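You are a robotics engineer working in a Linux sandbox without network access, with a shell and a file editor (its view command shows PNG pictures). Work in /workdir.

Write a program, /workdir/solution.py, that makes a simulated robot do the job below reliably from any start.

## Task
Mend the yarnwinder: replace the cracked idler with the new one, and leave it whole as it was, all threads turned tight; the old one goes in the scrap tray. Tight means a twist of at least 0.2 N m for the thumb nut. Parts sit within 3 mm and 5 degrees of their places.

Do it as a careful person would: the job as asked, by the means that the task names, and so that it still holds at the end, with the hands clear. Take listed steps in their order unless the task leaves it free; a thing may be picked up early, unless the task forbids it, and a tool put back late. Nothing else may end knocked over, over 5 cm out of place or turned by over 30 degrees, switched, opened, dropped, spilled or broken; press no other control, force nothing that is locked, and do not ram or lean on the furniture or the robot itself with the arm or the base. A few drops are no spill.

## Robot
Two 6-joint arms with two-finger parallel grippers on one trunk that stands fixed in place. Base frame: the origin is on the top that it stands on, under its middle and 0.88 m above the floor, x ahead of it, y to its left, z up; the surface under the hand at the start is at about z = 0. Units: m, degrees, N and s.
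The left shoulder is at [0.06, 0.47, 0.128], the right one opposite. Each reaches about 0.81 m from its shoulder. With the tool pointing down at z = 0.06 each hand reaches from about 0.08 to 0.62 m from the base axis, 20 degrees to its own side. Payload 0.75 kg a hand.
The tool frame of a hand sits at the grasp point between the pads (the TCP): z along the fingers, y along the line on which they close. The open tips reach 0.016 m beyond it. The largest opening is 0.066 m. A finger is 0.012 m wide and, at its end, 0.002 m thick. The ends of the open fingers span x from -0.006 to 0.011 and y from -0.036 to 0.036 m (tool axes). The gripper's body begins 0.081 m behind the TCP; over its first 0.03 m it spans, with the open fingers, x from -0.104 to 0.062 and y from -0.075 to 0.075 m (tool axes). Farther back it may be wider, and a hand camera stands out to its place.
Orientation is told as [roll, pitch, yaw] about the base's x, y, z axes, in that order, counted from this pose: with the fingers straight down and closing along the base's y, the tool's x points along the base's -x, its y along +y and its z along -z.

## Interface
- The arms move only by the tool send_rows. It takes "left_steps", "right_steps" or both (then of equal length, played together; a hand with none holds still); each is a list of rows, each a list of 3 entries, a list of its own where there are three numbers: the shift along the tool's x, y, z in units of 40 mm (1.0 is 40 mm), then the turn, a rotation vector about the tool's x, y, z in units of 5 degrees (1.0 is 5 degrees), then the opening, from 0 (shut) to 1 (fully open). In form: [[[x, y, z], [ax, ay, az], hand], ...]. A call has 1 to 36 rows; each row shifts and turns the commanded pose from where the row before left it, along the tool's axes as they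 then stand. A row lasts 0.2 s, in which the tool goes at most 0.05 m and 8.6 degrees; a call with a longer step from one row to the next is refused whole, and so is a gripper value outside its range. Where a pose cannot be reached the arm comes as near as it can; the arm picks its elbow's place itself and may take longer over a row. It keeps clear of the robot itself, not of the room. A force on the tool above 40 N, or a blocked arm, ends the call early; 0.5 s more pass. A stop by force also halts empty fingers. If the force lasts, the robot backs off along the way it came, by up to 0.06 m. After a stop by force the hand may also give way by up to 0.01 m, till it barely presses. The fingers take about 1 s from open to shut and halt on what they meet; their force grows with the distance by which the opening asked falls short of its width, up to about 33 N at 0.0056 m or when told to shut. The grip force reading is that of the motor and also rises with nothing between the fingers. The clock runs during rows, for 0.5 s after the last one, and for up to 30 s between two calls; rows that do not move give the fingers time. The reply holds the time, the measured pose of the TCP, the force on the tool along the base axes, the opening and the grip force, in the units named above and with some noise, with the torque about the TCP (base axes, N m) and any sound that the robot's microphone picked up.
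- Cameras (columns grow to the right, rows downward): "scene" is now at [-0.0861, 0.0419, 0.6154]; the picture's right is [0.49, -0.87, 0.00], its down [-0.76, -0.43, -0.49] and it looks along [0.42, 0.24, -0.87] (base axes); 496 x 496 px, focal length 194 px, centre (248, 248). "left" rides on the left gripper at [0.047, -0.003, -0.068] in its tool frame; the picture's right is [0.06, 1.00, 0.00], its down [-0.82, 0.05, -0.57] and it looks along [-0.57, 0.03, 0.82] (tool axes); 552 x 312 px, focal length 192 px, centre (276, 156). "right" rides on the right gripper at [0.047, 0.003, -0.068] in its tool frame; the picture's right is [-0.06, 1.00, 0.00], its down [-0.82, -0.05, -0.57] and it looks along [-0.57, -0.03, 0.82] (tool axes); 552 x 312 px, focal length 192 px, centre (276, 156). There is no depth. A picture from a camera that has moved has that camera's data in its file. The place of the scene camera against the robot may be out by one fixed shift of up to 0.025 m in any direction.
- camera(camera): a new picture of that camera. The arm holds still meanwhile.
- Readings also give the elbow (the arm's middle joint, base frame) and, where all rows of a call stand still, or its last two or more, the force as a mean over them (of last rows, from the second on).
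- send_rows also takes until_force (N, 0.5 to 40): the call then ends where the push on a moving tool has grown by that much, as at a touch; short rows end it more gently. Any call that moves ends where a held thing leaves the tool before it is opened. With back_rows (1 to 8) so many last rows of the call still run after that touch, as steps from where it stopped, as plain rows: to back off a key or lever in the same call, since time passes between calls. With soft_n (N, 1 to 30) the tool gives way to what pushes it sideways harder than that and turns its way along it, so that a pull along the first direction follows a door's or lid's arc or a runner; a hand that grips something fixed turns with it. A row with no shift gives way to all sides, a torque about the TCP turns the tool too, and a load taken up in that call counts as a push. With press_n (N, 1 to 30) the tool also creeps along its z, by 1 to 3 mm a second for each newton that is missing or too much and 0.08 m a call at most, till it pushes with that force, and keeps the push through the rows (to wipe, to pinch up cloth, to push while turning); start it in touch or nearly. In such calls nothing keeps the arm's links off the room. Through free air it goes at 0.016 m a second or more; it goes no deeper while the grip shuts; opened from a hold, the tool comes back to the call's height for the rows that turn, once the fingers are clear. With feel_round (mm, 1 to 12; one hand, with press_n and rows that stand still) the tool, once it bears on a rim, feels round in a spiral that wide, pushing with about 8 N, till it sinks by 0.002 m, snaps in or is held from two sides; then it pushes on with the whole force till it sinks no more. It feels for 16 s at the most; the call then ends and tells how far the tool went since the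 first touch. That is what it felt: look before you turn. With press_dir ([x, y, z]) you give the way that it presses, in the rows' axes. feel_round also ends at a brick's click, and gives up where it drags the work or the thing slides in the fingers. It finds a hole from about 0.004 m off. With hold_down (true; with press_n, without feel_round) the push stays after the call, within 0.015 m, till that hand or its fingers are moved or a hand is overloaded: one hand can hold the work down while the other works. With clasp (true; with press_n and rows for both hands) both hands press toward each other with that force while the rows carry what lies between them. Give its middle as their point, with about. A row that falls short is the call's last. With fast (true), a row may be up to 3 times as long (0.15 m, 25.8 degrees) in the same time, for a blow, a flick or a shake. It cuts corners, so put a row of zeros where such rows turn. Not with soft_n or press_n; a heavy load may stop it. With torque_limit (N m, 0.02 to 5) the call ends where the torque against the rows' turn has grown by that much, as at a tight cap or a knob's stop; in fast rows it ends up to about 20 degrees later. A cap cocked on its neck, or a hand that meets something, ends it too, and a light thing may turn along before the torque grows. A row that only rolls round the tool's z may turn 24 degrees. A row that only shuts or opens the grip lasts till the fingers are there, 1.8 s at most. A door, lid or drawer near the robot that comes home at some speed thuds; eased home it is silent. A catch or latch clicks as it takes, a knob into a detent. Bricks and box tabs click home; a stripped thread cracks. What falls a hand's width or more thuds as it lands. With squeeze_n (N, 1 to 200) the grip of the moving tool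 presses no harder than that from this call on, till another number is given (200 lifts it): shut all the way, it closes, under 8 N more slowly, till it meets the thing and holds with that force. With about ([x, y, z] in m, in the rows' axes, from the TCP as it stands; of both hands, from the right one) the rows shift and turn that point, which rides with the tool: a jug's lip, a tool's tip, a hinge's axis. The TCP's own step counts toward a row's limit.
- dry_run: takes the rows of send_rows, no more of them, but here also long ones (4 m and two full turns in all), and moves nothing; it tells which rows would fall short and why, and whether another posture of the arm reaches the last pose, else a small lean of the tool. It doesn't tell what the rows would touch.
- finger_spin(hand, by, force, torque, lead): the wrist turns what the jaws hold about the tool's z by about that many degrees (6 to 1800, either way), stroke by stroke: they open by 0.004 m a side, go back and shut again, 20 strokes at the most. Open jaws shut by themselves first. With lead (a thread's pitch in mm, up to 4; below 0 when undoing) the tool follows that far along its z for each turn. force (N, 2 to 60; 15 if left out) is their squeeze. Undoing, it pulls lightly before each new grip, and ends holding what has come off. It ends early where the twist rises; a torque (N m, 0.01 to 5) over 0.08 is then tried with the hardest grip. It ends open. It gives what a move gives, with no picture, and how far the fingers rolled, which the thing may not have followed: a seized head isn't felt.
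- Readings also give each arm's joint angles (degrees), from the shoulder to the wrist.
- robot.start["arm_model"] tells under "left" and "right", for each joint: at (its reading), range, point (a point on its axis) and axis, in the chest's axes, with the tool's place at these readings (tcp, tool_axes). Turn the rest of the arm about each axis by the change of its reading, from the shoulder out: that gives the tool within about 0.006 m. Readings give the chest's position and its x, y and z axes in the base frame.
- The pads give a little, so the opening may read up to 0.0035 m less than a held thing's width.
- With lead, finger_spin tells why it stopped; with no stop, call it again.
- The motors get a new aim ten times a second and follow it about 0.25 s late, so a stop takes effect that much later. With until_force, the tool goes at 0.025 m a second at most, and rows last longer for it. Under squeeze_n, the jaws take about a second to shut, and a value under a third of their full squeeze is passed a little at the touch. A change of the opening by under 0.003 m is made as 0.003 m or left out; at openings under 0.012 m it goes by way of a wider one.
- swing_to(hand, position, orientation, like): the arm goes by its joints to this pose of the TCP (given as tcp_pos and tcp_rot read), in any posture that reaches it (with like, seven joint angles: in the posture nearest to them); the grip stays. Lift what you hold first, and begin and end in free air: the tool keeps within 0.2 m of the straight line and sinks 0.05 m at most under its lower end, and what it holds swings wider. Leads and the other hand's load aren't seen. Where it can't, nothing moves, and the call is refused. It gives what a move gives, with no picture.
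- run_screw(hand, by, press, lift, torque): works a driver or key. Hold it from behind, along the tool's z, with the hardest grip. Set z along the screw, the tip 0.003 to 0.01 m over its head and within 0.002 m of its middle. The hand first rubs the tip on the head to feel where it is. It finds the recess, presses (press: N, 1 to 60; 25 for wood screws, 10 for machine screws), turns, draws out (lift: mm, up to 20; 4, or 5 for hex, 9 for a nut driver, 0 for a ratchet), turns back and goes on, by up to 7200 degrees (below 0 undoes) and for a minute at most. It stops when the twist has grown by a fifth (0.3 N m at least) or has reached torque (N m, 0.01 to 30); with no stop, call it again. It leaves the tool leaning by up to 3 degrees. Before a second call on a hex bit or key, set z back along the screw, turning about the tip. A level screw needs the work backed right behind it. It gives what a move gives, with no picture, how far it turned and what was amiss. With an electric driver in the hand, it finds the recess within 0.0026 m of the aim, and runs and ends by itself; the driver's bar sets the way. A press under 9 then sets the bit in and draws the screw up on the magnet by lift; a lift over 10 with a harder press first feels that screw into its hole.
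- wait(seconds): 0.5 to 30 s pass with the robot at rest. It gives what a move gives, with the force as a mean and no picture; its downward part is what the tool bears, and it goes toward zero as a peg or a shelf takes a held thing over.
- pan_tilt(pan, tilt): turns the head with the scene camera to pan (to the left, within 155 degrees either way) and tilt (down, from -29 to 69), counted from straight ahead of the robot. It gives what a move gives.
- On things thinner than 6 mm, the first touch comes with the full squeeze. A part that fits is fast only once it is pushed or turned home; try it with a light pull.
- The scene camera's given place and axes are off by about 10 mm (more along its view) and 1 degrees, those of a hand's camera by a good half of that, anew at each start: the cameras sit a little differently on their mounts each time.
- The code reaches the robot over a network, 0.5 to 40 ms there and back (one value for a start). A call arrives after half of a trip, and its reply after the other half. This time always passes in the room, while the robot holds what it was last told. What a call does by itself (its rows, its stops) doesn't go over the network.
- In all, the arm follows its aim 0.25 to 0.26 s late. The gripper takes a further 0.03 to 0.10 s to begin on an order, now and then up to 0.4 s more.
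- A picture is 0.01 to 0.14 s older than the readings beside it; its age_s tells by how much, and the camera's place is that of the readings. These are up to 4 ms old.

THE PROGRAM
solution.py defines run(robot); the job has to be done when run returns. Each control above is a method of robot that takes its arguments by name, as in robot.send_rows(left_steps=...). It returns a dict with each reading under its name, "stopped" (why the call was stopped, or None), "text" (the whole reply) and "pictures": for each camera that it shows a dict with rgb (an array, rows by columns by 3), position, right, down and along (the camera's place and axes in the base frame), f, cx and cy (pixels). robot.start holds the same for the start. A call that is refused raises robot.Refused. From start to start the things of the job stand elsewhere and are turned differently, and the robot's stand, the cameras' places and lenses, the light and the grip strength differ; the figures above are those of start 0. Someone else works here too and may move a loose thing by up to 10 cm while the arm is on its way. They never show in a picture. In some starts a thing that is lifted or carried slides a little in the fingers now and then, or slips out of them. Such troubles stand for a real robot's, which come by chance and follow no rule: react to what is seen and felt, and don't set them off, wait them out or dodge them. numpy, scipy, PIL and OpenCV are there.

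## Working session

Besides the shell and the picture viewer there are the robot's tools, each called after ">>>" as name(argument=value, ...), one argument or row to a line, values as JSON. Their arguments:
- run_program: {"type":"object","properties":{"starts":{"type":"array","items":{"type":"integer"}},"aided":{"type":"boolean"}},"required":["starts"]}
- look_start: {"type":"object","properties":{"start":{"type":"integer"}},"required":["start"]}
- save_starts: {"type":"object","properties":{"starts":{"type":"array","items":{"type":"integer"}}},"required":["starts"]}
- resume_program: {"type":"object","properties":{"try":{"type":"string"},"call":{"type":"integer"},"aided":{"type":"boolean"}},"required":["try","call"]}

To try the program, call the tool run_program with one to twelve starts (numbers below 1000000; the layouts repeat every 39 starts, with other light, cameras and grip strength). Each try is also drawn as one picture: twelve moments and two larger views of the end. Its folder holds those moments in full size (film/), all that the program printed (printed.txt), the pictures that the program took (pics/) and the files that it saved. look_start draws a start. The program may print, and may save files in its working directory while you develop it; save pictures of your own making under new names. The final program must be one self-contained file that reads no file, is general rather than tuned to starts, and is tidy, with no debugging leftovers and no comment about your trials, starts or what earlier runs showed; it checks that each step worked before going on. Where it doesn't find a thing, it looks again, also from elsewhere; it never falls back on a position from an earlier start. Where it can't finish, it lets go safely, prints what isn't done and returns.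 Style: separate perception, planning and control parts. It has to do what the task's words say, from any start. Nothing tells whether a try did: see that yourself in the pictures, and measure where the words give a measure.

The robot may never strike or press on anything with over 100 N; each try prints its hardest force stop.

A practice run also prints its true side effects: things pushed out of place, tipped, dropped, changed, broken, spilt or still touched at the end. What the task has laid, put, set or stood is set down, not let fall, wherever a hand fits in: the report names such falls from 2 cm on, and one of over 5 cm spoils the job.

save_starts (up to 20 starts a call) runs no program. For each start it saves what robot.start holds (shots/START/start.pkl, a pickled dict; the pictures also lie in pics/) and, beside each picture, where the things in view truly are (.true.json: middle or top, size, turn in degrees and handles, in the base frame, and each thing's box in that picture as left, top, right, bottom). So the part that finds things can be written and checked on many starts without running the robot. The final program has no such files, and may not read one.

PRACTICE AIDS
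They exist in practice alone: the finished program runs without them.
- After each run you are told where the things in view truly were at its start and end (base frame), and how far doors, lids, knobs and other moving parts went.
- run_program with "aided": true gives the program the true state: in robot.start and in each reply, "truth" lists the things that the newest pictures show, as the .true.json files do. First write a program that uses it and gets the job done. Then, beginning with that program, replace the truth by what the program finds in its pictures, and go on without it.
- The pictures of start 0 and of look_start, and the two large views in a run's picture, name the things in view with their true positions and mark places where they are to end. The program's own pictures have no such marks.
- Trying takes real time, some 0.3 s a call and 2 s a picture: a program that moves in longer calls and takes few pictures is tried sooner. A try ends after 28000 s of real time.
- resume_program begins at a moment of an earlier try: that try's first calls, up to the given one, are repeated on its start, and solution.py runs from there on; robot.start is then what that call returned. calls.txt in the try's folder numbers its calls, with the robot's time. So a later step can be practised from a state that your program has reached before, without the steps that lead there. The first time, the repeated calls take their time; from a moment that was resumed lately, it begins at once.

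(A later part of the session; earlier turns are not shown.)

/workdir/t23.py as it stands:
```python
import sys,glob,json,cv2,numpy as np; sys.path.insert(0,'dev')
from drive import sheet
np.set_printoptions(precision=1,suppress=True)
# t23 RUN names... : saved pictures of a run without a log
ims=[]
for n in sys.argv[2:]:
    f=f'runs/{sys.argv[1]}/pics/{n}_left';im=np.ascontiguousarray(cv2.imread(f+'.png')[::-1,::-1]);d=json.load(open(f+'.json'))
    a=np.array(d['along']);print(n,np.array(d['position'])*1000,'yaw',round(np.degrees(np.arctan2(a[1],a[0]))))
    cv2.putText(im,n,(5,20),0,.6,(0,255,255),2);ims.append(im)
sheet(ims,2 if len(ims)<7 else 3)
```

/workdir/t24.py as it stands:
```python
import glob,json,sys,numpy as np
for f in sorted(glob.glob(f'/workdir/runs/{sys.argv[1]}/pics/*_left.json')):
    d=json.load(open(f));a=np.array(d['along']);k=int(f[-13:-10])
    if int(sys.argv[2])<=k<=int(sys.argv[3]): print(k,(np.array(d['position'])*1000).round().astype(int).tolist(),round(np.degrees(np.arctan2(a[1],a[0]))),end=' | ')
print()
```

```bash
cd /workdir && cat runs/049_start422/printed.txt; awk '/STEP remove_nut/,/STEP park_works/' runs/049_start422/trace.txt | grep -v " roll " | tail -28 | cut -c1-260; cat runs/050_start422/printed.txt
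```

```text
[69] Beginning anew, because the arm was stopped: stopped in row 1 (left hand): the force on the tool passed its limit at 40 N (the readings are from after the stop); the commanded pose is now the measured one.
[154] Beginning anew, because the base is not where it was.
[164] Beginning anew, because the arm was stopped: stopped in row 4 (left hand): the force on the tool passed its limit at 43 N (the readings are from after the stop); the commanded pose is now the measured one.
[177] Beginning anew, because the arm was stopped: stopped in row 2 (left hand): the force on the tool passed its limit at 42 N (the readings are from after the stop); the commanded pose is now the measured one.
[191] Beginning anew, because the arm was stopped: stopped in row 2 (left hand): the force on the tool passed its limit at 42 N (the readings are from after the stop); the commanded pose is now the measured one.
[259] Beginning anew, because something is under the nut.
[259] Stopped, because it went wrong again and again. Not done: remove nut, park works, remove old idler, fit new idler, refit works, set crank, refit nut, scrap old idler, set crank
[189]   look base OK bas27/90 cov80/83 cra8/11 con26/49 nut59/70 old0/0 han10/147 ag [0.68] d [ 0.3 -0.1  0.1 -0. ] tcp [ 1.5  0.5 99.2 -0.2  1.7] nut 60.52 crank 0.5
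[191] PRINT Beginning anew, because the arm was stopped: stopped in row 2 (left hand): the force on the tool passed its limit at 42 N (the readings are from after the stop); the commanded pose is now the measured one. yarbas[296,116,59]y-56t0 newidl[212,336,8]
[192]   push miss [-0.8  0.1  4.7] held z 
[192]   route to [312.8 134.5 181.5 -56.    0. ] z 136 rows 5
[194]   look base OK bas35/95 cov72/72 cra8/9 con43/50 nut28/29 old0/0 han10/152 ag [0.81] d [-1.9  0.5  0.5  0.2] tcp [  3.7   0.4 175.4  -0.3   0.3] nut 60.50 crank 0.5
[195]   route to [311.9 136.7 106.5 -55.8   0. ] z 165 rows 6
[197]   look base OK bas34/97 cov79/85 cra12/13 con30/51 nut56/63 old0/0 han15/149 ag [0.7] d [ 1.4 -0.6 -0.3 -0.2] tcp [ -2.1   1.1 103.9   0.2   0.6] nut 60.51 crank 0.6
[198]   settle [-0.1  1.   0.3  0.  -0.1  0. ] droop [-0.1 -0.   0.1 -0.  -0.2 -0. ]
[200]   look base OK bas35/92 cov75/83 cra8/9 con25/49 nut58/69 old0/0 han11/147 ag [0.67] d [ 0.8  0.  -0.   0. ] tcp [ 2.7  0.4 98.9 -0.   2.1] nut 60.53 crank 0.6
[204]   settle [ 0.2 -0.3  1.2  0.   0.1  0. ] droop [-0.1  0.2  0.1 -0.  -0.3 -0. ]
[217]   look base OK bas57/97 cov76/82 cra1/13 con19/41 nut69/82 old0/0 han12/147 ag [0.67] d [-0.2 -0.3 -0.1  0.7] tcp [ 0.2 -0.8 80.6 -0.1  0.1] nut 61.82 crank 0.6
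[222]   settle [ 0.5  0.5  1.9  0.   0.2 -0. ] droop [-0.1 -0.   0.1 -0.  -0.2 -0. ]
[245]   look base OK bas47/96 cov77/82 cra4/13 con22/41 nut64/83 old0/0 han11/149 ag [0.68] d [0.5 0.  0.1 0.1] tcp [-0.2  0.4 80.9  0.2  0.1] nut 62.72 crank 0.6
[250]   settle [2.7 0.2 3.  0.2 0.3 0.1] droop [-0.1 -0.   0.1 -0.  -0.2 -0. ]
[253]   push miss [-0.2  0.5  2.2] held z 71.5
[254]   load nut nut43/61 [  2.3   3.5 -17.7   0.2   0.6] w 24.9
[254]   look base OK bas34/75 cov60/73 cra5/15 con16/39 old0/0 han11/149 ag [0.67] d [-0.  -0.1 -0.1  0.2] tcp [-2.4 -2.1 89.3 -0.4  0.8] crank 0.6
[254]   route to [201.1  36.   37.7 -71.8   0.6] z 100 155 97 38 rows 6 15
[257]   load nut nut44/64 [  2.5   3.5 -17.9   0.2   0.6] w 24.9
[259]   push miss [  1.2   2.3 -10.4] held z 7.4
[259] PRINT Beginning anew, because something is under the nut. yarbas[297,116,59]y-56t0 newidl[212,336,8]y-90t0 whecov[288,128,51]y-57t0 thunut[181,34,14]y173t1 wincra[244,185,87]y-42t1 wincon[317,85,99]y-41t1 scrtra[355,315,14]y-111t0
[259] PRINT Stopped, because it went wrong again and again. Not done: remove nut, park works, remove old idler, fit new idler, refit works, set crank, refit nut, scrap old idler, set crank yarbas[297,116,59]y-56t0 newidl[212,336,8]y-90t0 whecov[288,128,51]y-57
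[259]   route to [141.2 111.6  37.9 -77.    0.6] z 32 36 rows 2 8
[262]   load nut nut48/64 [  2.6   3.5 -17.9   0.2   0.6] w 24.9
[264]   push miss [ 1.3  1.7 -8.8] held z 5.8
[267]   push miss [-0.7  1.3  2.2] held z 
[268]   look nut OK nut62/63 han103/153 ag [0.57] d [-2.6  3.3 -0.7  0.2] tcp [-0.3 -3.3 47.5 -0.4  0.9]
[269]   push miss [-1.4 -0.1  2. ] held z 
[452] The nut is tight at a reading of 0.53 N m.
[486] The yarnwinder is mended.
```

```bash
cd /workdir && cp solution.py dev/solution_v7.py && cp -r src dev/src_v7 && python3 -c "import solution"
```

```text
(no output)
```

>>> run_program(
  starts=[524,525,526,527,528,529,530,531,532,533,534,535],
  aided=false,
)

```text
start 524: the program ran to its end; ended at 910 s after 518 calls; force stops 0; side effects: none; picture: runs/056_start524/film.png
truly, at the start (base frame, m): yarnwinder base middle [0.269, 0.11, 0.059], turned -79.0 degrees; drive wheel middle [0.257, 0.174, 0.043], turned -79.0 degrees; new idler middle [0.225, 0.294, 0.008], turned -56.0 degrees; wheel cover middle [0.266, 0.125, 0.051], turned -79.0 degrees; thumb nut middle [0.267, 0.12, 0.062], turned -79.0 degrees; winder crank middle [0.252, 0.197, 0.087], turned -79.0 degrees; winding cone middle [0.277, 0.074, 0.099], turned -79.0 degrees; cracked idler middle [0.267, 0.12, 0.035], turned -79.0 degrees; scrap tray top [0.323, 0.354, 0.004], turned -96.0 degrees; bag sealer plug middle [0.393, -0.57, 0.085], turned -90.0 degrees; kitchen scale tare button middle [0.214, -0.425, 0.019], slid to -0.0 (shut 0.0, open 0.002); kitchen scale middle [0.3, -0.37, 0.009], turned -90.0 degrees; stapler arm middle [0.25, 0.499, 0.041], turned to -0.0 degrees (shut 0.0, open 9.0); scrap tray middle [0.323, 0.354, 0.014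], turned -96.0 degrees; stapler middle [0.25, 0.5, 0.016], turned -90.0 degrees; bag sealer cord middle [0.256, -0.704, 0.007]
truly, at the end (base frame, m): yarnwinder base middle [0.269, 0.11, 0.059], turned -79.0 degrees; drive wheel middle [0.256, 0.174, 0.043], turned -79.0 degrees; new idler middle [0.267, 0.12, 0.035], turned -150.0 degrees; wheel cover middle [0.266, 0.125, 0.05], turned -78.0 degrees; thumb nut middle [0.267, 0.12, 0.062], turned 167.0 degrees; winder crank middle [0.252, 0.196, 0.087], turned -79.0 degrees; winding cone middle [0.276, 0.074, 0.099], turned -81.0 degrees; cracked idler middle [0.326, 0.354, 0.012], turned -5.0 degrees; scrap tray top [0.324, 0.345, 0.004], turned -96.0 degrees; scrap tray middle [0.324, 0.345, 0.014], turned -96.0 degrees; bag sealer plug middle [0.393, -0.57, 0.085], turned -90.0 degrees; yarnwinder leaflet middle [0.53, 0.145, 0.133], turned -90.0 degrees; kitchen scale tare button middle [0.214, -0.425, 0.019], slid to -0.0 (shut 0.0, open 0.002); stapler arm middle [0.25, 0.499, 0.041], turned to -0.0 degrees (shut 0.0, open 9.0); stapler middle [0.25, 0.5, 0.016], turned -90.0 degrees; kitchen scale middle [0.3, -0.37, 0.009], turned -90.0 degrees
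truly, parts that move: kitchen scale tare button slides from 0 (shut) to 2 (open) mm: -0 at the start, -0 to -0 on the way, -0 at the end; stapler arm turns from 0 (shut) to 9 (open) degrees: -0 at the start, -0 to -0 on the way, -0 at the end
The nut is tight at a reading of 0.55 N m.
The yarnwinder is mended.

start 525: the program ran to its end; ended at 814 s after 485 calls; force stops 0; side effects: none; picture: runs/056_start525/film.png
truly, at the start (base frame, m): yarnwinder base middle [0.244, 0.041, 0.059], turned -63.0 degrees; new idler middle [0.208, 0.271, 0.008], turned -58.0 degrees; wheel cover middle [0.237, 0.055, 0.051], turned -63.0 degrees; thumb nut middle [0.239, 0.05, 0.062], turned -63.0 degrees; winder crank middle [0.203, 0.119, 0.087], turned -63.0 degrees; winding cone middle [0.26, 0.008, 0.099], turned -63.0 degrees; scrap tray top [0.322, 0.258, 0.004], turned -84.0 degrees; mount board card middle [0.45, 0.47, 0.002], turned -90.0 degrees; stapler arm middle [0.25, 0.449, 0.041], turned to -0.0 degrees (shut 0.0, open 9.0); paste pot middle [0.51, 0.35, 0.015], turned -90.0 degrees; bag sealer plug middle [0.393, -0.62, 0.085], turned -90.0 degrees; stapler middle [0.25, 0.45, 0.016], turned -90.0 degrees; kitchen scale tare button middle [0.214, -0.475, 0.019], slid to -0.0 (shut 0.0, open 0.002); kitchen scale middle [0.3, -0.42, 0.009], turned -90.0 degrees; scrap tray middle [0.322, 0.258, 0.014], turned -84.0 degrees; pattern weight middle [0.62, 0.42, 0.023], turned 90.0 degrees
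truly, at the end (base frame, m): yarnwinder base middle [0.244, 0.041, 0.059], turned -63.0 degrees; wheel cover middle [0.237, 0.055, 0.05], turned -63.0 degrees; thumb nut middle [0.239, 0.05, 0.062], turned 140.0 degrees; winder crank middle [0.204, 0.12, 0.087], turned -65.0 degrees; winding cone middle [0.261, 0.008, 0.099], turned -63.0 degrees; cracked idler middle [0.324, 0.258, 0.012], turned 28.0 degrees; scrap tray top [0.324, 0.257, 0.004], turned -85.0 degrees; scrap tray middle [0.324, 0.257, 0.014], turned -85.0 degrees; bag sealer plug middle [0.393, -0.62, 0.085], turned -90.0 degrees; kitchen scale tare button middle [0.214, -0.475, 0.019], slid to -0.0 (shut 0.0, open 0.002); kitchen scale middle [0.3, -0.42, 0.009], turned -90.0 degrees; stapler arm middle [0.25, 0.449, 0.041], turned to -0.0 degrees (shut 0.0, open 9.0); stapler middle [0.25, 0.45, 0.016], turned -90.0 degrees; yarnwinder leaflet middle [0.53, 0.095, 0.133], turned -90.0 degrees; weaving frame base middle [0.546, -0.475, 0.053], turned -91.0 degrees; carded fat quarter middle [0.25, -0.19, 0.008], turned 0.0 degrees
truly, parts that move: stapler arm turns from 0 (shut) to 9 (open) degrees: -0 at the start, -0 to -0 on the way, -0 at the end; kitchen scale tare button slides from 0 (shut) to 2 (open) mm: -0 at the start, -0 to -0 on the way, -0 at the end
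The nut is tight at a reading of 0.55 N m.
Beginning anew, because the old idler is not where it was.
The yarnwinder is mended.

start 526: the program ran to its end; ended at 828 s after 492 calls; force stops 0; side effects: none; picture: runs/056_start526/film.png
truly, at the start (base frame, m): yarnwinder base middle [0.211, 0.079, 0.059], turned -69.0 degrees; new idler middle [0.211, 0.285, 0.008], turned -68.0 degrees; wheel cover middle [0.205, 0.094, 0.051], turned -69.0 degrees; thumb nut middle [0.207, 0.089, 0.062], turned -69.0 degrees; winder crank middle [0.179, 0.162, 0.087], turned -69.0 degrees; winding cone middle [0.224, 0.046, 0.099], turned -69.0 degrees; cracked idler middle [0.207, 0.089, 0.035], turned -69.0 degrees; scrap tray top [0.369, 0.307, 0.004], turned -84.0 degrees; bag sealer plug middle [0.393, -0.57, 0.085], turned -90.0 degrees; kitchen scale tare button middle [0.214, -0.425, 0.019], slid to -0.0 (shut 0.0, open 0.002); kitchen scale middle [0.3, -0.37, 0.009], turned -90.0 degrees; stapler arm middle [0.25, 0.499, 0.041], turned to -0.0 degrees (shut 0.0, open 9.0); scrap tray middle [0.369, 0.307, 0.014], turned -84.0 degrees; stapler middle [0.25, 0.5, 0.016], turned -90.0 degrees; bag sealer cord middle [0.256, -0.704, 0.007]; weaving frame base middle [0.56, -0.438, 0.053], turned -90.0 degrees
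truly, at the end (base frame, m): yarnwinder base middle [0.211, 0.079, 0.059], turned -69.0 degrees; wheel cover middle [0.205, 0.095, 0.05], turned -69.0 degrees; thumb nut middle [0.207, 0.089, 0.062], turned 119.0 degrees; winder crank middle [0.178, 0.163, 0.087], turned -69.0 degrees; winding cone middle [0.224, 0.046, 0.099], turned -67.0 degrees; cracked idler middle [0.376, -0.035, 0.008], turned -15.0 degrees; rolled tape measure middle [0.39, -0.15, 0.009], turned 90.0 degrees; carded fat quarter middle [0.25, -0.14, 0.008], turned 0.0 degrees; button blank middle [0.566, -0.103, 0.009], turned 90.0 degrees; button blank middle [0.566, -0.15, 0.009], turned 90.0 degrees; yarnwinder leaflet middle [0.53, 0.145, 0.133], turned -90.0 degrees; blank tray middle [0.59, -0.15, 0.01], turned 90.0 degrees; button blank middle [0.614, -0.104, 0.009], turned 90.0 degrees; button blank middle [0.567, -0.197, 0.009], turned 90.0 degrees; button blank middle [0.614, -0.151, 0.009], turned 90.0 degrees; bag sealer plug middle [0.393, -0.57, 0.085], turned -90.0 degrees
truly, parts that move: kitchen scale tare button slides from 0 (shut) to 2 (open) mm: -0 at the start, -0 to -0 on the way, -0 at the end; stapler arm turns from 0 (shut) to 9 (open) degrees: -0 at the start, -0 to -0 on the way, -0 at the end
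The nut is tight at a reading of 0.52 N m.
Beginning anew, because the old idler is not where it was.
Beginning anew, because a pose is out of the arm's reach.
Beginning anew, because a pose is out of the arm's reach.
Beginning anew, because a pose is out of the arm's reach.
Beginning anew, because a pose is out of the arm's reach.
Beginning anew, because a pose is out of the arm's reach.
Stopped, because it went wrong again and again. Not done: scrap old idler, set crank

start 527: the program ran to its end; ended at 836 s after 509 calls; force stops 0; side effects: none; picture: runs/056_start527/film.png
truly, at the start (base frame, m): yarnwinder base middle [0.314, 0.104, 0.059], turned -104.0 degrees; drive wheel middle [0.33, 0.167, 0.043], turned -104.0 degrees; new idler middle [0.212, 0.335, 0.008], turned -79.0 degrees; wheel cover middle [0.318, 0.119, 0.051], turned -104.0 degrees; thumb nut middle [0.316, 0.114, 0.062], turned -104.0 degrees; winder crank middle [0.335, 0.189, 0.087], turned -104.0 degrees; winding cone middle [0.305, 0.069, 0.099], turned -104.0 degrees; cracked idler middle [0.316, 0.114, 0.035], turned -104.0 degrees; scrap tray top [0.349, 0.303, 0.004], turned -81.0 degrees; scrap tray middle [0.349, 0.303, 0.014], turned -81.0 degrees; bag sealer plug middle [0.393, -0.57, 0.085], turned -90.0 degrees; yarnwinder leaflet middle [0.53, 0.145, 0.133], turned -90.0 degrees; stapler arm middle [0.25, 0.499, 0.041], turned to -0.0 degrees (shut 0.0, open 9.0); kitchen scale tare button middle [0.214, -0.425, 0.019], slid to -0.0 (shut 0.0, open 0.002); kitchen scale middle [0.3, -0.37, 0.009], turned -90.0 degrees; stapler middle [0.25, 0.5, 0.016], turned -90.0 degrees
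truly, at the end (base frame, m): yarnwinder base middle [0.313, 0.104, 0.059], turned -104.0 degrees; new idler middle [0.316, 0.114, 0.035], turned 157.0 degrees; wheel cover middle [0.318, 0.12, 0.05], turned -104.0 degrees; thumb nut middle [0.316, 0.114, 0.062], turned 113.0 degrees; winder crank middle [0.335, 0.191, 0.087], turned -104.0 degrees; winding cone middle [0.304, 0.069, 0.099], turned -104.0 degrees; cracked idler middle [0.352, 0.303, 0.012], turned 54.0 degrees; scrap tray top [0.351, 0.302, 0.004], turned -81.0 degrees; scrap tray middle [0.351, 0.302, 0.014], turned -81.0 degrees; yarnwinder leaflet middle [0.53, 0.145, 0.133], turned -90.0 degrees; bag sealer plug middle [0.393, -0.57, 0.085], turned -90.0 degrees; paste pot middle [0.51, 0.4, 0.015], turned -90.0 degrees; kitchen scale tare button middle [0.214, -0.425, 0.019], slid to -0.0 (shut 0.0, open 0.002); kitchen scale middle [0.3, -0.37, 0.009], turned -90.0 degrees; stapler arm middle [0.25, 0.499, 0.041], turned to -0.0 degrees (shut 0.0, open 9.0); stapler middle [0.25, 0.5, 0.016], turned -90.0 degrees
truly, parts that move: stapler arm turns from 0 (shut) to 9 (open) degrees: -0 at the start, -0 to -0 on the way, -0 at the end; kitchen scale tare button slides from 0 (shut) to 2 (open) mm: -0 at the start, -0 to -0 on the way, -0 at the end
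The nut is tight at a reading of 0.48 N m.
The yarnwinder is mended.

start 528: the program ran to its end; ended at 836 s after 458 calls; force stops 0; side effects: none; picture: runs/056_start528/film.png
truly, at the start (base frame, m): yarnwinder base middle [0.241, 0.125, 0.059], turned -61.0 degrees; drive wheel middle [0.21, 0.182, 0.043], turned -61.0 degrees; new idler middle [0.22, 0.377, 0.008], turned -78.0 degrees; wheel cover middle [0.233, 0.139, 0.051], turned -61.0 degrees; thumb nut middle [0.236, 0.134, 0.062], turned -61.0 degrees; winder crank middle [0.199, 0.203, 0.087], turned -61.0 degrees; winding cone middle [0.258, 0.093, 0.099], turned -61.0 degrees; cracked idler middle [0.236, 0.134, 0.035], turned -61.0 degrees; scrap tray top [0.337, 0.341, 0.004], turned -102.0 degrees; bag sealer plug middle [0.393, -0.52, 0.085], turned -90.0 degrees; stapler arm middle [0.25, 0.549, 0.041], turned to -0.0 degrees (shut 0.0, open 9.0); scrap tray middle [0.337, 0.341, 0.014], turned -102.0 degrees; stapler middle [0.25, 0.55, 0.016], turned -90.0 degrees; kitchen scale tare button middle [0.214, -0.375, 0.019], slid to -0.0 (shut 0.0, open 0.002); kitchen scale middle [0.3, -0.32, 0.009], turned -90.0 degrees; bag sealer cord middle [0.256, -0.654, 0.007]
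truly, at the end (base frame, m): yarnwinder base middle [0.241, 0.125, 0.059], turned -61.0 degrees; drive wheel middle [0.209, 0.183, 0.043], turned -61.0 degrees; new idler middle [0.236, 0.135, 0.035], turned -126.0 degrees; wheel cover middle [0.234, 0.14, 0.05], turned -61.0 degrees; thumb nut middle [0.236, 0.134, 0.062], turned 180.0 degrees; winder crank middle [0.198, 0.203, 0.087], turned -61.0 degrees; winding cone middle [0.258, 0.093, 0.099], turned -62.0 degrees; cracked idler middle [0.339, 0.342, 0.012], turned -11.0 degrees; scrap tray top [0.339, 0.34, 0.004], turned -102.0 degrees; bag sealer plug middle [0.393, -0.52, 0.085], turned -90.0 degrees; scrap tray middle [0.339, 0.34, 0.014], turned -102.0 degrees; kitchen scale tare button middle [0.214, -0.375, 0.019], slid to -0.0 (shut 0.0, open 0.002); kitchen scale middle [0.3, -0.32, 0.009], turned -90.0 degrees; yarnwinder leaflet middle [0.53, 0.195, 0.133], turned -90.0 degrees; stapler arm middle [0.25, 0.549, 0.041], turned to -0.0 degrees (shut 0.0, open 9.0); bag sealer cord middle [0.256, -0.654, 0.007]
truly, parts that move: stapler arm turns from 0 (shut) to 9 (open) degrees: -0 at the start, -0 to -0 on the way, -0 at the end; kitchen scale tare button slides from 0 (shut) to 2 (open) mm: -0 at the start, -0 to -0 on the way, -0 at the end
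The nut is tight at a reading of 0.51 N m.
The yarnwinder is mended.

start 529: the program ran to its end; ended at 862 s after 547 calls; force stops 0; side effects: none; picture: runs/056_start529/film.png
truly, at the start (base frame, m): yarnwinder base middle [0.219, 0.01, 0.059], turned -56.0 degrees; new idler middle [0.226, 0.284, 0.008], turned -104.0 degrees; wheel cover middle [0.21, 0.023, 0.051], turned -56.0 degrees; thumb nut middle [0.213, 0.018, 0.062], turned -56.0 degrees; winder crank middle [0.17, 0.083, 0.087], turned -56.0 degrees; winding cone middle [0.24, -0.02, 0.099], turned -56.0 degrees; scrap tray top [0.333, 0.278, 0.004], turned -79.0 degrees; scrap tray middle [0.333, 0.278, 0.014], turned -79.0 degrees; yarnwinder leaflet middle [0.53, 0.095, 0.133], turned -90.0 degrees; carded fat quarter middle [0.25, -0.19, 0.008], turned 0.0 degrees; stapler arm middle [0.25, 0.449, 0.041], turned to -0.0 degrees (shut 0.0, open 9.0); paste pot middle [0.51, 0.35, 0.015], turned -90.0 degrees; rolled tape measure middle [0.39, -0.2, 0.009], turned 90.0 degrees; stapler middle [0.25, 0.45, 0.016], turned -90.0 degrees; mount board card middle [0.45, 0.47, 0.002], turned -90.0 degrees; button blank middle [0.566, -0.153, 0.009], turned 90.0 degrees
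truly, at the end (base frame, m): yarnwinder base middle [0.219, 0.01, 0.059], turned -56.0 degrees; wheel cover middle [0.21, 0.024, 0.05], turned -56.0 degrees; thumb nut middle [0.213, 0.018, 0.062], turned 46.0 degrees; winder crank middle [0.169, 0.084, 0.087], turned -55.0 degrees; winding cone middle [0.239, -0.02, 0.099], turned -56.0 degrees; cracked idler middle [0.333, 0.278, 0.012], turned -18.0 degrees; scrap tray top [0.335, 0.277, 0.004], turned -79.0 degrees; kitchen scale middle [0.3, -0.42, 0.009], turned -90.0 degrees; bag sealer plug middle [0.393, -0.62, 0.085], turned -90.0 degrees; kitchen scale tare button middle [0.214, -0.475, 0.019], slid to -0.0 (shut 0.0, open 0.002); scrap tray middle [0.335, 0.277, 0.014], turned -79.0 degrees; carded fat quarter middle [0.25, -0.19, 0.008], turned 0.0 degrees; yarnwinder leaflet middle [0.53, 0.095, 0.133], turned -90.0 degrees; stapler arm middle [0.25, 0.449, 0.041], turned to -0.0 degrees (shut 0.0, open 9.0); rolled tape measure middle [0.39, -0.2, 0.009], turned 90.0 degrees; stapler middle [0.25, 0.45, 0.016], turned -90.0 degrees
truly, parts that move: stapler arm turns from 0 (shut) to 9 (open) degrees: -0 at the start, -0 to -0 on the way, -0 at the end; kitchen scale tare button slides from 0 (shut) to 2 (open) mm: -0 at the start, -0 to -0 on the way, -0 at the end
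The nut is tight at a reading of 0.49 N m.
The yarnwinder is mended.

start 530: the program ran to its end; ended at 812 s after 471 calls; force stops 0; side effects: none; picture: runs/056_start530/film.png
truly, at the start (base frame, m): yarnwinder base middle [0.165, 0.068, 0.059], turned -80.0 degrees; new idler middle [0.23, 0.27, 0.008], turned -74.0 degrees; wheel cover middle [0.162, 0.084, 0.051], turned -80.0 degrees; thumb nut middle [0.163, 0.078, 0.062], turned -80.0 degrees; winder crank middle [0.15, 0.155, 0.087], turned -80.0 degrees; winding cone middle [0.172, 0.033, 0.099], turned -80.0 degrees; scrap tray top [0.354, 0.28, 0.004], turned 9.0 degrees; bag sealer plug middle [0.393, -0.62, 0.085], turned -90.0 degrees; kitchen scale middle [0.3, -0.42, 0.009], turned -90.0 degrees; kitchen scale tare button middle [0.214, -0.475, 0.019], slid to -0.0 (shut 0.0, open 0.002); stapler arm middle [0.25, 0.449, 0.041], turned to -0.0 degrees (shut 0.0, open 9.0); stapler middle [0.25, 0.45, 0.016], turned -90.0 degrees; scrap tray middle [0.354, 0.28, 0.014], turned 9.0 degrees; weaving frame base middle [0.559, -0.498, 0.053], turned -98.0 degrees; rolled tape measure middle [0.39, -0.2, 0.009], turned 90.0 degrees; carded fat quarter middle [0.25, -0.19, 0.008], turned 0.0 degrees
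truly, at the end (base frame, m): yarnwinder base middle [0.165, 0.068, 0.059], turned -80.0 degrees; wheel cover middle [0.163, 0.085, 0.05], turned -80.0 degrees; thumb nut middle [0.164, 0.079, 0.062], turned -175.0 degrees; winder crank middle [0.15, 0.156, 0.087], turned -80.0 degrees; winding cone middle [0.172, 0.033, 0.099], turned -80.0 degrees; cracked idler middle [0.354, 0.279, 0.012], turned -81.0 degrees; scrap tray top [0.354, 0.28, 0.004], turned 9.0 degrees; bag sealer plug middle [0.393, -0.62, 0.085], turned -90.0 degrees; scrap tray middle [0.354, 0.28, 0.014], turned 9.0 degrees; kitchen scale middle [0.3, -0.42, 0.009], turned -90.0 degrees; kitchen scale tare button middle [0.214, -0.475, 0.019], slid to -0.0 (shut 0.0, open 0.002); stapler arm middle [0.25, 0.449, 0.041], turned to -0.0 degrees (shut 0.0, open 9.0); stapler middle [0.25, 0.45, 0.016], turned -90.0 degrees; weaving frame base middle [0.559, -0.498, 0.053], turned -98.0 degrees; yarnwinder leaflet middle [0.533, 0.095, 0.133], turned -91.0 degrees; rolled tape measure middle [0.39, -0.2, 0.009], turned 90.0 degrees
truly, parts that move: kitchen scale tare button slides from 0 (shut) to 2 (open) mm: -0 at the start, -0 to -0 on the way, -0 at the end; stapler arm turns from 0 (shut) to 9 (open) degrees: -0 at the start, -0 to -0 on the way, -0 at the end
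The nut is tight at a reading of 0.59 N m.
The yarnwinder is mended.

start 531: the program ran to its end; ended at 860 s after 480 calls; force stops 0; side effects: none; picture: runs/056_start531/film.png
truly, at the start (base frame, m): yarnwinder base middle [0.243, 0.101, 0.059], turned -115.0 degrees; drive wheel middle [0.271, 0.161, 0.043], turned -115.0 degrees; new idler middle [0.213, 0.318, 0.008], turned -110.0 degrees; wheel cover middle [0.25, 0.116, 0.051], turned -115.0 degrees; thumb nut middle [0.248, 0.111, 0.062], turned -115.0 degrees; winder crank middle [0.281, 0.182, 0.087], turned -115.0 degrees; winding cone middle [0.228, 0.069, 0.099], turned -115.0 degrees; scrap tray top [0.32, 0.318, 0.004], turned -89.0 degrees; bag sealer plug middle [0.393, -0.57, 0.085], turned -90.0 degrees; scrap tray middle [0.32, 0.318, 0.014], turned -89.0 degrees; kitchen scale tare button middle [0.214, -0.425, 0.019], slid to -0.0 (shut 0.0, open 0.002); kitchen scale middle [0.3, -0.37, 0.009], turned -90.0 degrees; stapler arm middle [0.25, 0.499, 0.041], turned to -0.0 degrees (shut 0.0, open 9.0); stapler middle [0.25, 0.5, 0.016], turned -90.0 degrees; yarnwinder leaflet middle [0.53, 0.145, 0.133], turned -90.0 degrees; bag sealer cord middle [0.256, -0.704, 0.007]
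truly, at the end (base frame, m): yarnwinder base middle [0.243, 0.103, 0.059], turned -115.0 degrees; wheel cover middle [0.25, 0.117, 0.05], turned -115.0 degrees; thumb nut middle [0.247, 0.112, 0.062], turned 151.0 degrees; winder crank middle [0.281, 0.182, 0.087], turned -115.0 degrees; winding cone middle [0.227, 0.07, 0.099], turned -114.0 degrees; cracked idler middle [0.32, 0.317, 0.012], turned 0.0 degrees; scrap tray top [0.321, 0.317, 0.004], turned -89.0 degrees; scrap tray middle [0.321, 0.317, 0.014], turned -89.0 degrees; yarnwinder leaflet middle [0.53, 0.145, 0.133], turned -90.0 degrees; bag sealer plug middle [0.393, -0.57, 0.085], turned -90.0 degrees; kitchen scale tare button middle [0.214, -0.425, 0.019], slid to -0.0 (shut 0.0, open 0.002); kitchen scale middle [0.3, -0.37, 0.009], turned -90.0 degrees; stapler arm middle [0.25, 0.499, 0.041], turned to -0.0 degrees (shut 0.0, open 9.0); stapler middle [0.25, 0.5, 0.016], turned -90.0 degrees; paste pot middle [0.51, 0.4, 0.015], turned -90.0 degrees; bag sealer cord middle [0.256, -0.704, 0.007]
truly, parts that move: kitchen scale tare button slides from 0 (shut) to 2 (open) mm: -0 at the start, -0 to -0 on the way, -0 at the end; stapler arm turns from 0 (shut) to 9 (open) degrees: -0 at the start, -0 to -0 on the way, -0 at the end; bag sealer arm turns from 20 (shut) to 0 (open) degrees: 20 at the start, 20 to 20 on the way, 20 at the end
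The nut is tight at a reading of 0.48 N m.
The yarnwinder is mended.

start 532: the program ran to its end; ended at 896 s after 530 calls; force stops 0; side effects: none; picture: runs/056_start532/film.png
truly, at the start (base frame, m): yarnwinder base middle [0.153, 0.12, 0.059], turned -94.0 degrees; new idler middle [0.237, 0.367, 0.008], turned -92.0 degrees; wheel cover middle [0.154, 0.136, 0.051], turned -94.0 degrees; thumb nut middle [0.154, 0.131, 0.062], turned -94.0 degrees; winder crank middle [0.159, 0.208, 0.087], turned -94.0 degrees; winding cone middle [0.151, 0.084, 0.099], turned -94.0 degrees; scrap tray top [0.344, 0.354, 0.004], turned 168.0 degrees; stapler arm middle [0.25, 0.549, 0.041], turned to -0.0 degrees (shut 0.0, open 9.0); bag sealer plug middle [0.393, -0.52, 0.085], turned -90.0 degrees; stapler middle [0.25, 0.55, 0.016], turned -90.0 degrees; scrap tray middle [0.344, 0.354, 0.014], turned 168.0 degrees; mount board card middle [0.45, 0.57, 0.002], turned -90.0 degrees; paste pot middle [0.51, 0.45, 0.015], turned -90.0 degrees; kitchen scale tare button middle [0.214, -0.375, 0.019], slid to -0.0 (shut 0.0, open 0.002); kitchen scale middle [0.3, -0.32, 0.009], turned -90.0 degrees; bag sealer cord middle [0.256, -0.654, 0.007]
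truly, at the end (base frame, m): yarnwinder base middle [0.154, 0.12, 0.059], turned -94.0 degrees; wheel cover middle [0.155, 0.136, 0.05], turned -94.0 degrees; thumb nut middle [0.154, 0.13, 0.062], turned -153.0 degrees; winder crank middle [0.16, 0.208, 0.087], turned -94.0 degrees; winding cone middle [0.151, 0.084, 0.099], turned -93.0 degrees; bag sealer plug middle [0.393, -0.52, 0.085], turned -90.0 degrees; scrap tray middle [0.346, 0.351, 0.014], turned 169.0 degrees; kitchen scale tare button middle [0.214, -0.375, 0.019], slid to -0.0 (shut 0.0, open 0.002); kitchen scale middle [0.3, -0.32, 0.009], turned -90.0 degrees; stapler arm middle [0.25, 0.549, 0.041], turned to -0.0 degrees (shut 0.0, open 9.0); stapler middle [0.25, 0.55, 0.016], turned -90.0 degrees; bag sealer cord middle [0.256, -0.654, 0.007]; yarnwinder leaflet middle [0.53, 0.195, 0.133], turned -90.0 degrees; carded fat quarter middle [0.25, -0.09, 0.008], turned 0.0 degrees; weaving frame base middle [0.558, -0.378, 0.053], turned -86.0 degrees
truly, parts that move: stapler arm turns from 0 (shut) to 9 (open) degrees: -0 at the start, -0 to -0 on the way, -0 at the end; kitchen scale tare button slides from 0 (shut) to 2 (open) mm: -0 at the start, -0 to -0 on the way, -0 at the end
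Beginning anew, because the new idler is not where it was.
The nut is tight at a reading of 0.52 N m.
Beginning anew, because the tray is not where it was.
The yarnwinder is mended.

start 533: the program ran to its end; ended at 887 s after 564 calls; force stops 0; side effects: none; picture: runs/056_start533/film.png
truly, at the start (base frame, m): yarnwinder base middle [0.279, 0.062, 0.059], turned -55.0 degrees; drive wheel middle [0.242, 0.116, 0.043], turned -55.0 degrees; new idler middle [0.228, 0.333, 0.008], turned -100.0 degrees; wheel cover middle [0.27, 0.075, 0.051], turned -55.0 degrees; thumb nut middle [0.273, 0.071, 0.062], turned -55.0 degrees; winder crank middle [0.228, 0.135, 0.087], turned -55.0 degrees; winding cone middle [0.3, 0.033, 0.099], turned -55.0 degrees; scrap tray top [0.333, 0.299, 0.004], turned -77.0 degrees; bag sealer plug middle [0.393, -0.57, 0.085], turned -90.0 degrees; kitchen scale middle [0.3, -0.37, 0.009], turned -90.0 degrees; scrap tray middle [0.333, 0.299, 0.014], turned -77.0 degrees; yarnwinder leaflet middle [0.53, 0.145, 0.133], turned -90.0 degrees; stapler arm middle [0.25, 0.499, 0.041], turned to -0.0 degrees (shut 0.0, open 9.0); stapler middle [0.25, 0.5, 0.016], turned -90.0 degrees; bag sealer cord middle [0.256, -0.704, 0.007]; paste pot middle [0.51, 0.4, 0.015], turned -90.0 degrees
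truly, at the end (base frame, m): yarnwinder base middle [0.279, 0.062, 0.059], turned -55.0 degrees; wheel cover middle [0.269, 0.075, 0.05], turned -55.0 degrees; thumb nut middle [0.273, 0.071, 0.062], turned 161.0 degrees; winder crank middle [0.228, 0.136, 0.087], turned -55.0 degrees; winding cone middle [0.3, 0.032, 0.099], turned -55.0 degrees; cracked idler middle [0.333, 0.297, 0.012], turned 13.0 degrees; scrap tray top [0.335, 0.298, 0.004], turned -77.0 degrees; bag sealer plug middle [0.393, -0.57, 0.085], turned -90.0 degrees; scrap tray middle [0.335, 0.298, 0.014], turned -77.0 degrees; kitchen scale middle [0.3, -0.37, 0.009], turned -90.0 degrees; yarnwinder leaflet middle [0.53, 0.145, 0.133], turned -90.0 degrees; carded fat quarter middle [0.25, -0.14, 0.008], turned 0.0 degrees; stapler arm middle [0.25, 0.499, 0.041], turned to -0.0 degrees (shut 0.0, open 9.0); stapler middle [0.25, 0.5, 0.016], turned -90.0 degrees; bag sealer cord middle [0.256, -0.704, 0.007]; weaving frame base middle [0.559, -0.428, 0.053], turned -99.0 degrees
truly, parts that move: stapler arm turns from 0 (shut) to 9 (open) degrees: -0 at the start, -0 to -0 on the way, -0 at the end
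The nut is tight at a reading of 0.52 N m.
The yarnwinder is mended.

start 534: the program ran to its end; ended at 881 s after 521 calls; force stops 0; side effects: none; picture: runs/056_start534/film.png
truly, at the start (base frame, m): yarnwinder base middle [0.303, 0.065, 0.059], turned -58.0 degrees; drive wheel middle [0.268, 0.12, 0.043], turned -58.0 degrees; new idler middle [0.208, 0.344, 0.008], turned -108.0 degrees; wheel cover middle [0.294, 0.078, 0.051], turned -58.0 degrees; thumb nut middle [0.297, 0.073, 0.062], turned -58.0 degrees; winder crank middle [0.256, 0.14, 0.087], turned -58.0 degrees; winding cone middle [0.322, 0.034, 0.099], turned -58.0 degrees; cracked idler middle [0.297, 0.073, 0.035], turned -58.0 degrees; scrap tray top [0.359, 0.341, 0.004], turned -81.0 degrees; carded fat quarter middle [0.25, -0.14, 0.008], turned 0.0 degrees; rolled tape measure middle [0.39, -0.15, 0.009], turned 90.0 degrees; scrap tray middle [0.359, 0.341, 0.014], turned -81.0 degrees; yarnwinder leaflet middle [0.53, 0.145, 0.133], turned -90.0 degrees; stapler arm middle [0.25, 0.499, 0.041], turned to -0.0 degrees (shut 0.0, open 9.0); stapler middle [0.25, 0.5, 0.016], turned -90.0 degrees; button blank middle [0.566, -0.103, 0.009], turned 90.0 degrees
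truly, at the end (base frame, m): yarnwinder base middle [0.303, 0.065, 0.059], turned -58.0 degrees; wheel cover middle [0.295, 0.078, 0.05], turned -58.0 degrees; thumb nut middle [0.297, 0.074, 0.062], turned 158.0 degrees; winder crank middle [0.256, 0.14, 0.087], turned -58.0 degrees; winding cone middle [0.322, 0.034, 0.099], turned -63.0 degrees; cracked idler middle [0.359, 0.341, 0.012], turned 10.0 degrees; scrap tray top [0.36, 0.341, 0.004], turned -81.0 degrees; bag sealer plug middle [0.393, -0.57, 0.085], turned -90.0 degrees; scrap tray middle [0.36, 0.341, 0.014], turned -81.0 degrees; yarnwinder leaflet middle [0.53, 0.145, 0.133], turned -90.0 degrees; kitchen scale middle [0.3, -0.37, 0.009], turned -90.0 degrees; kitchen scale tare button middle [0.214, -0.425, 0.019], slid to -0.0 (shut 0.0, open 0.002); carded fat quarter middle [0.25, -0.14, 0.008], turned 0.0 degrees; stapler arm middle [0.25, 0.499, 0.041], turned to -0.0 degrees (shut 0.0, open 9.0); stapler middle [0.25, 0.5, 0.016], turned -90.0 degrees; weaving frame base middle [0.554, -0.434, 0.053], turned -87.0 degrees
truly, parts that move: stapler arm turns from 0 (shut) to 9 (open) degrees: -0 at the start, -0 to -0 on the way, -0 at the end; kitchen scale tare button slides from 0 (shut) to 2 (open) mm: -0 at the start, -0 to -0 on the way, -0 at the end
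The nut is tight at a reading of 0.45 N m.
The yarnwinder is mended.

start 535: the program ran to its end; ended at 896 s after 544 calls; force stops 0; side effects: none; picture: runs/056_start535/film.png
truly, at the start (base frame, m): yarnwinder base middle [0.134, 0.101, 0.059], turned -83.0 degrees; new idler middle [0.242, 0.3, 0.008], turned -105.0 degrees; wheel cover middle [0.132, 0.117, 0.051], turned -83.0 degrees; thumb nut middle [0.133, 0.111, 0.062], turned -83.0 degrees; winder crank middle [0.124, 0.189, 0.087], turned -83.0 degrees; winding cone middle [0.138, 0.065, 0.099], turned -83.0 degrees; scrap tray top [0.363, 0.257, 0.004], turned -12.0 degrees; bag sealer plug middle [0.393, -0.57, 0.085], turned -90.0 degrees; stapler arm middle [0.25, 0.499, 0.041], turned to -0.0 degrees (shut 0.0, open 9.0); kitchen scale tare button middle [0.214, -0.425, 0.019], slid to -0.0 (shut 0.0, open 0.002); stapler middle [0.25, 0.5, 0.016], turned -90.0 degrees; kitchen scale middle [0.3, -0.37, 0.009], turned -90.0 degrees; mount board card middle [0.45, 0.52, 0.002], turned -90.0 degrees; scrap tray middle [0.363, 0.257, 0.014], turned -12.0 degrees; paste pot middle [0.51, 0.4, 0.015], turned -90.0 degrees; bag sealer cord middle [0.256, -0.704, 0.007]
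truly, at the end (base frame, m): yarnwinder base middle [0.134, 0.101, 0.059], turned -83.0 degrees; wheel cover middle [0.132, 0.117, 0.05], turned -83.0 degrees; thumb nut middle [0.133, 0.112, 0.062], turned 141.0 degrees; winder crank middle [0.124, 0.188, 0.087], turned -83.0 degrees; winding cone middle [0.138, 0.065, 0.099], turned -84.0 degrees; cracked idler middle [0.365, 0.258, 0.012], turned -116.0 degrees; scrap tray top [0.365, 0.256, 0.004], turned -12.0 degrees; bag sealer plug middle [0.393, -0.57, 0.085], turned -90.0 degrees; kitchen scale tare button middle [0.214, -0.425, 0.019], slid to -0.0 (shut 0.0, open 0.002); scrap tray middle [0.365, 0.256, 0.014], turned -12.0 degrees; kitchen scale middle [0.3, -0.37, 0.009], turned -90.0 degrees; stapler arm middle [0.25, 0.499, 0.041], turned to -0.0 degrees (shut 0.0, open 9.0); stapler middle [0.25, 0.5, 0.016], turned -90.0 degrees; bag sealer cord middle [0.256, -0.704, 0.007]; weaving frame base middle [0.557, -0.423, 0.053], turned -95.0 degrees; yarnwinder leaflet middle [0.53, 0.145, 0.133], turned -90.0 degrees
truly, parts that move: stapler arm turns from 0 (shut) to 9 (open) degrees: -0 at the start, -0 to -0 on the way, -0 at the end; kitchen scale tare button slides from 0 (shut) to 2 (open) mm: -0 at the start, -0 to -0 on the way, -0 at the end
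Beginning anew, because the new idler is not where it was.
Beginning anew, because the base is not where it was.
The nut is tight at a reading of 0.45 N m.
The yarnwinder is mended.
```

```bash
cd /workdir && python3 t24.py 056_start526 215 600; echo; python3 t24.py 056_start532 480 600
```

```text
215 [180, 124, 136] -64 | 222 [180, 123, 113] -65 | 227 [181, 122, 123] -64 | 230 [310, 61, 107] -8 | 237 [311, 58, 107] -7 | 240 [182, 242, 191] 51 | 243 [180, 241, 117] 50 | 246 [180, 242, 90] 50 | 255 [181, 241, 101] 51 | 258 [183, 120, 190] -64 | 260 [182, 120, 185] -64 | 262 [182, 120, 162] -64 | 276 [181, 121, 116] -64 | 279 [333, 336, 228] -56 | 282 [333, 336, 153] -56 | 285 [333, 337, 127] -56 | 289 [335, 336, 141] -56 | 294 [272, 173, 187] -63 | 299 [202, 142, 159] -97 | 301 [154, 120, 157] -32 | 317 [174, 138, 129] -64 | 320 [140, 230, 237] -64 | 321 [140, 230, 237] -64 | 324 [163, 179, 254] -66 | 328 [161, 181, 180] -67 | 332 [161, 179, 154] -67 | 340 [140, 226, 238] -64 | 341 [140, 226, 238] -64 | 344 [291, 169, 187] -47 | 347 [291, 169, 112] -48 | 350 [292, 168, 88] -48 | 355 [292, 168, 98] -48 | 357 [181, 124, 232] -64 | 359 [180, 126, 187] -64 | 361 [179, 127, 164] -65 | 368 [179, 126, 151] -65 | 369 [179, 126, 151] -65 | 383 [180, 125, 150] -65 | 398 [180, 124, 149] -65 | 415 [180, 125, 148] -65 | 430 [180, 125, 145] -65 | 441 [180, 125, 145] -65 | 528 [179, 125, 144] -65 | 534 [307, 59, 186] -8 | 537 [307, 60, 111] -8 | 540 [308, 58, 180] -7 | 543 [322, -35, 117] -12 | 

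487 [164, 180, 150] -93 | 546 [164, 180, 147] -92 | 552 [315, 292, 190] -86 | 555 [314, 292, 112] -86 | 557 [316, 291, 89] -86 | 561 [316, 290, 100] -86 | 564 [356, 401, 163] -103 | 566 [356, 401, 126] -104 | 572 [359, 398, 118] -103 | 575 [363, 398, 199] -104 | 577 [364, 398, 199] -104 | 581 [169, 292, 241] -92 | 582 [169, 292, 241] -92 | 
```

```bash
cd /workdir && python3 t23.py 056_start526 237 534 537 540 543 && cp v/a.png v/b.png && python3 t23.py 056_start532 564 566 572 575 577
```

```text
237 [311.4  58.3 107.4] yaw -7
534 [307.1  58.9 185.7] yaw -8
537 [307.2  59.7 111.2] yaw -8
540 [307.7  57.6 180.4] yaw -7
543 [321.8 -34.9 116.6] yaw -12
564 [355.5 401.  163.4] yaw -103
566 [356.2 401.1 125.8] yaw -104
572 [359.1 397.7 118. ] yaw -103
575 [363.4 397.8 199.3] yaw -104
577 [363.9 397.6 199.1] yaw -104
```

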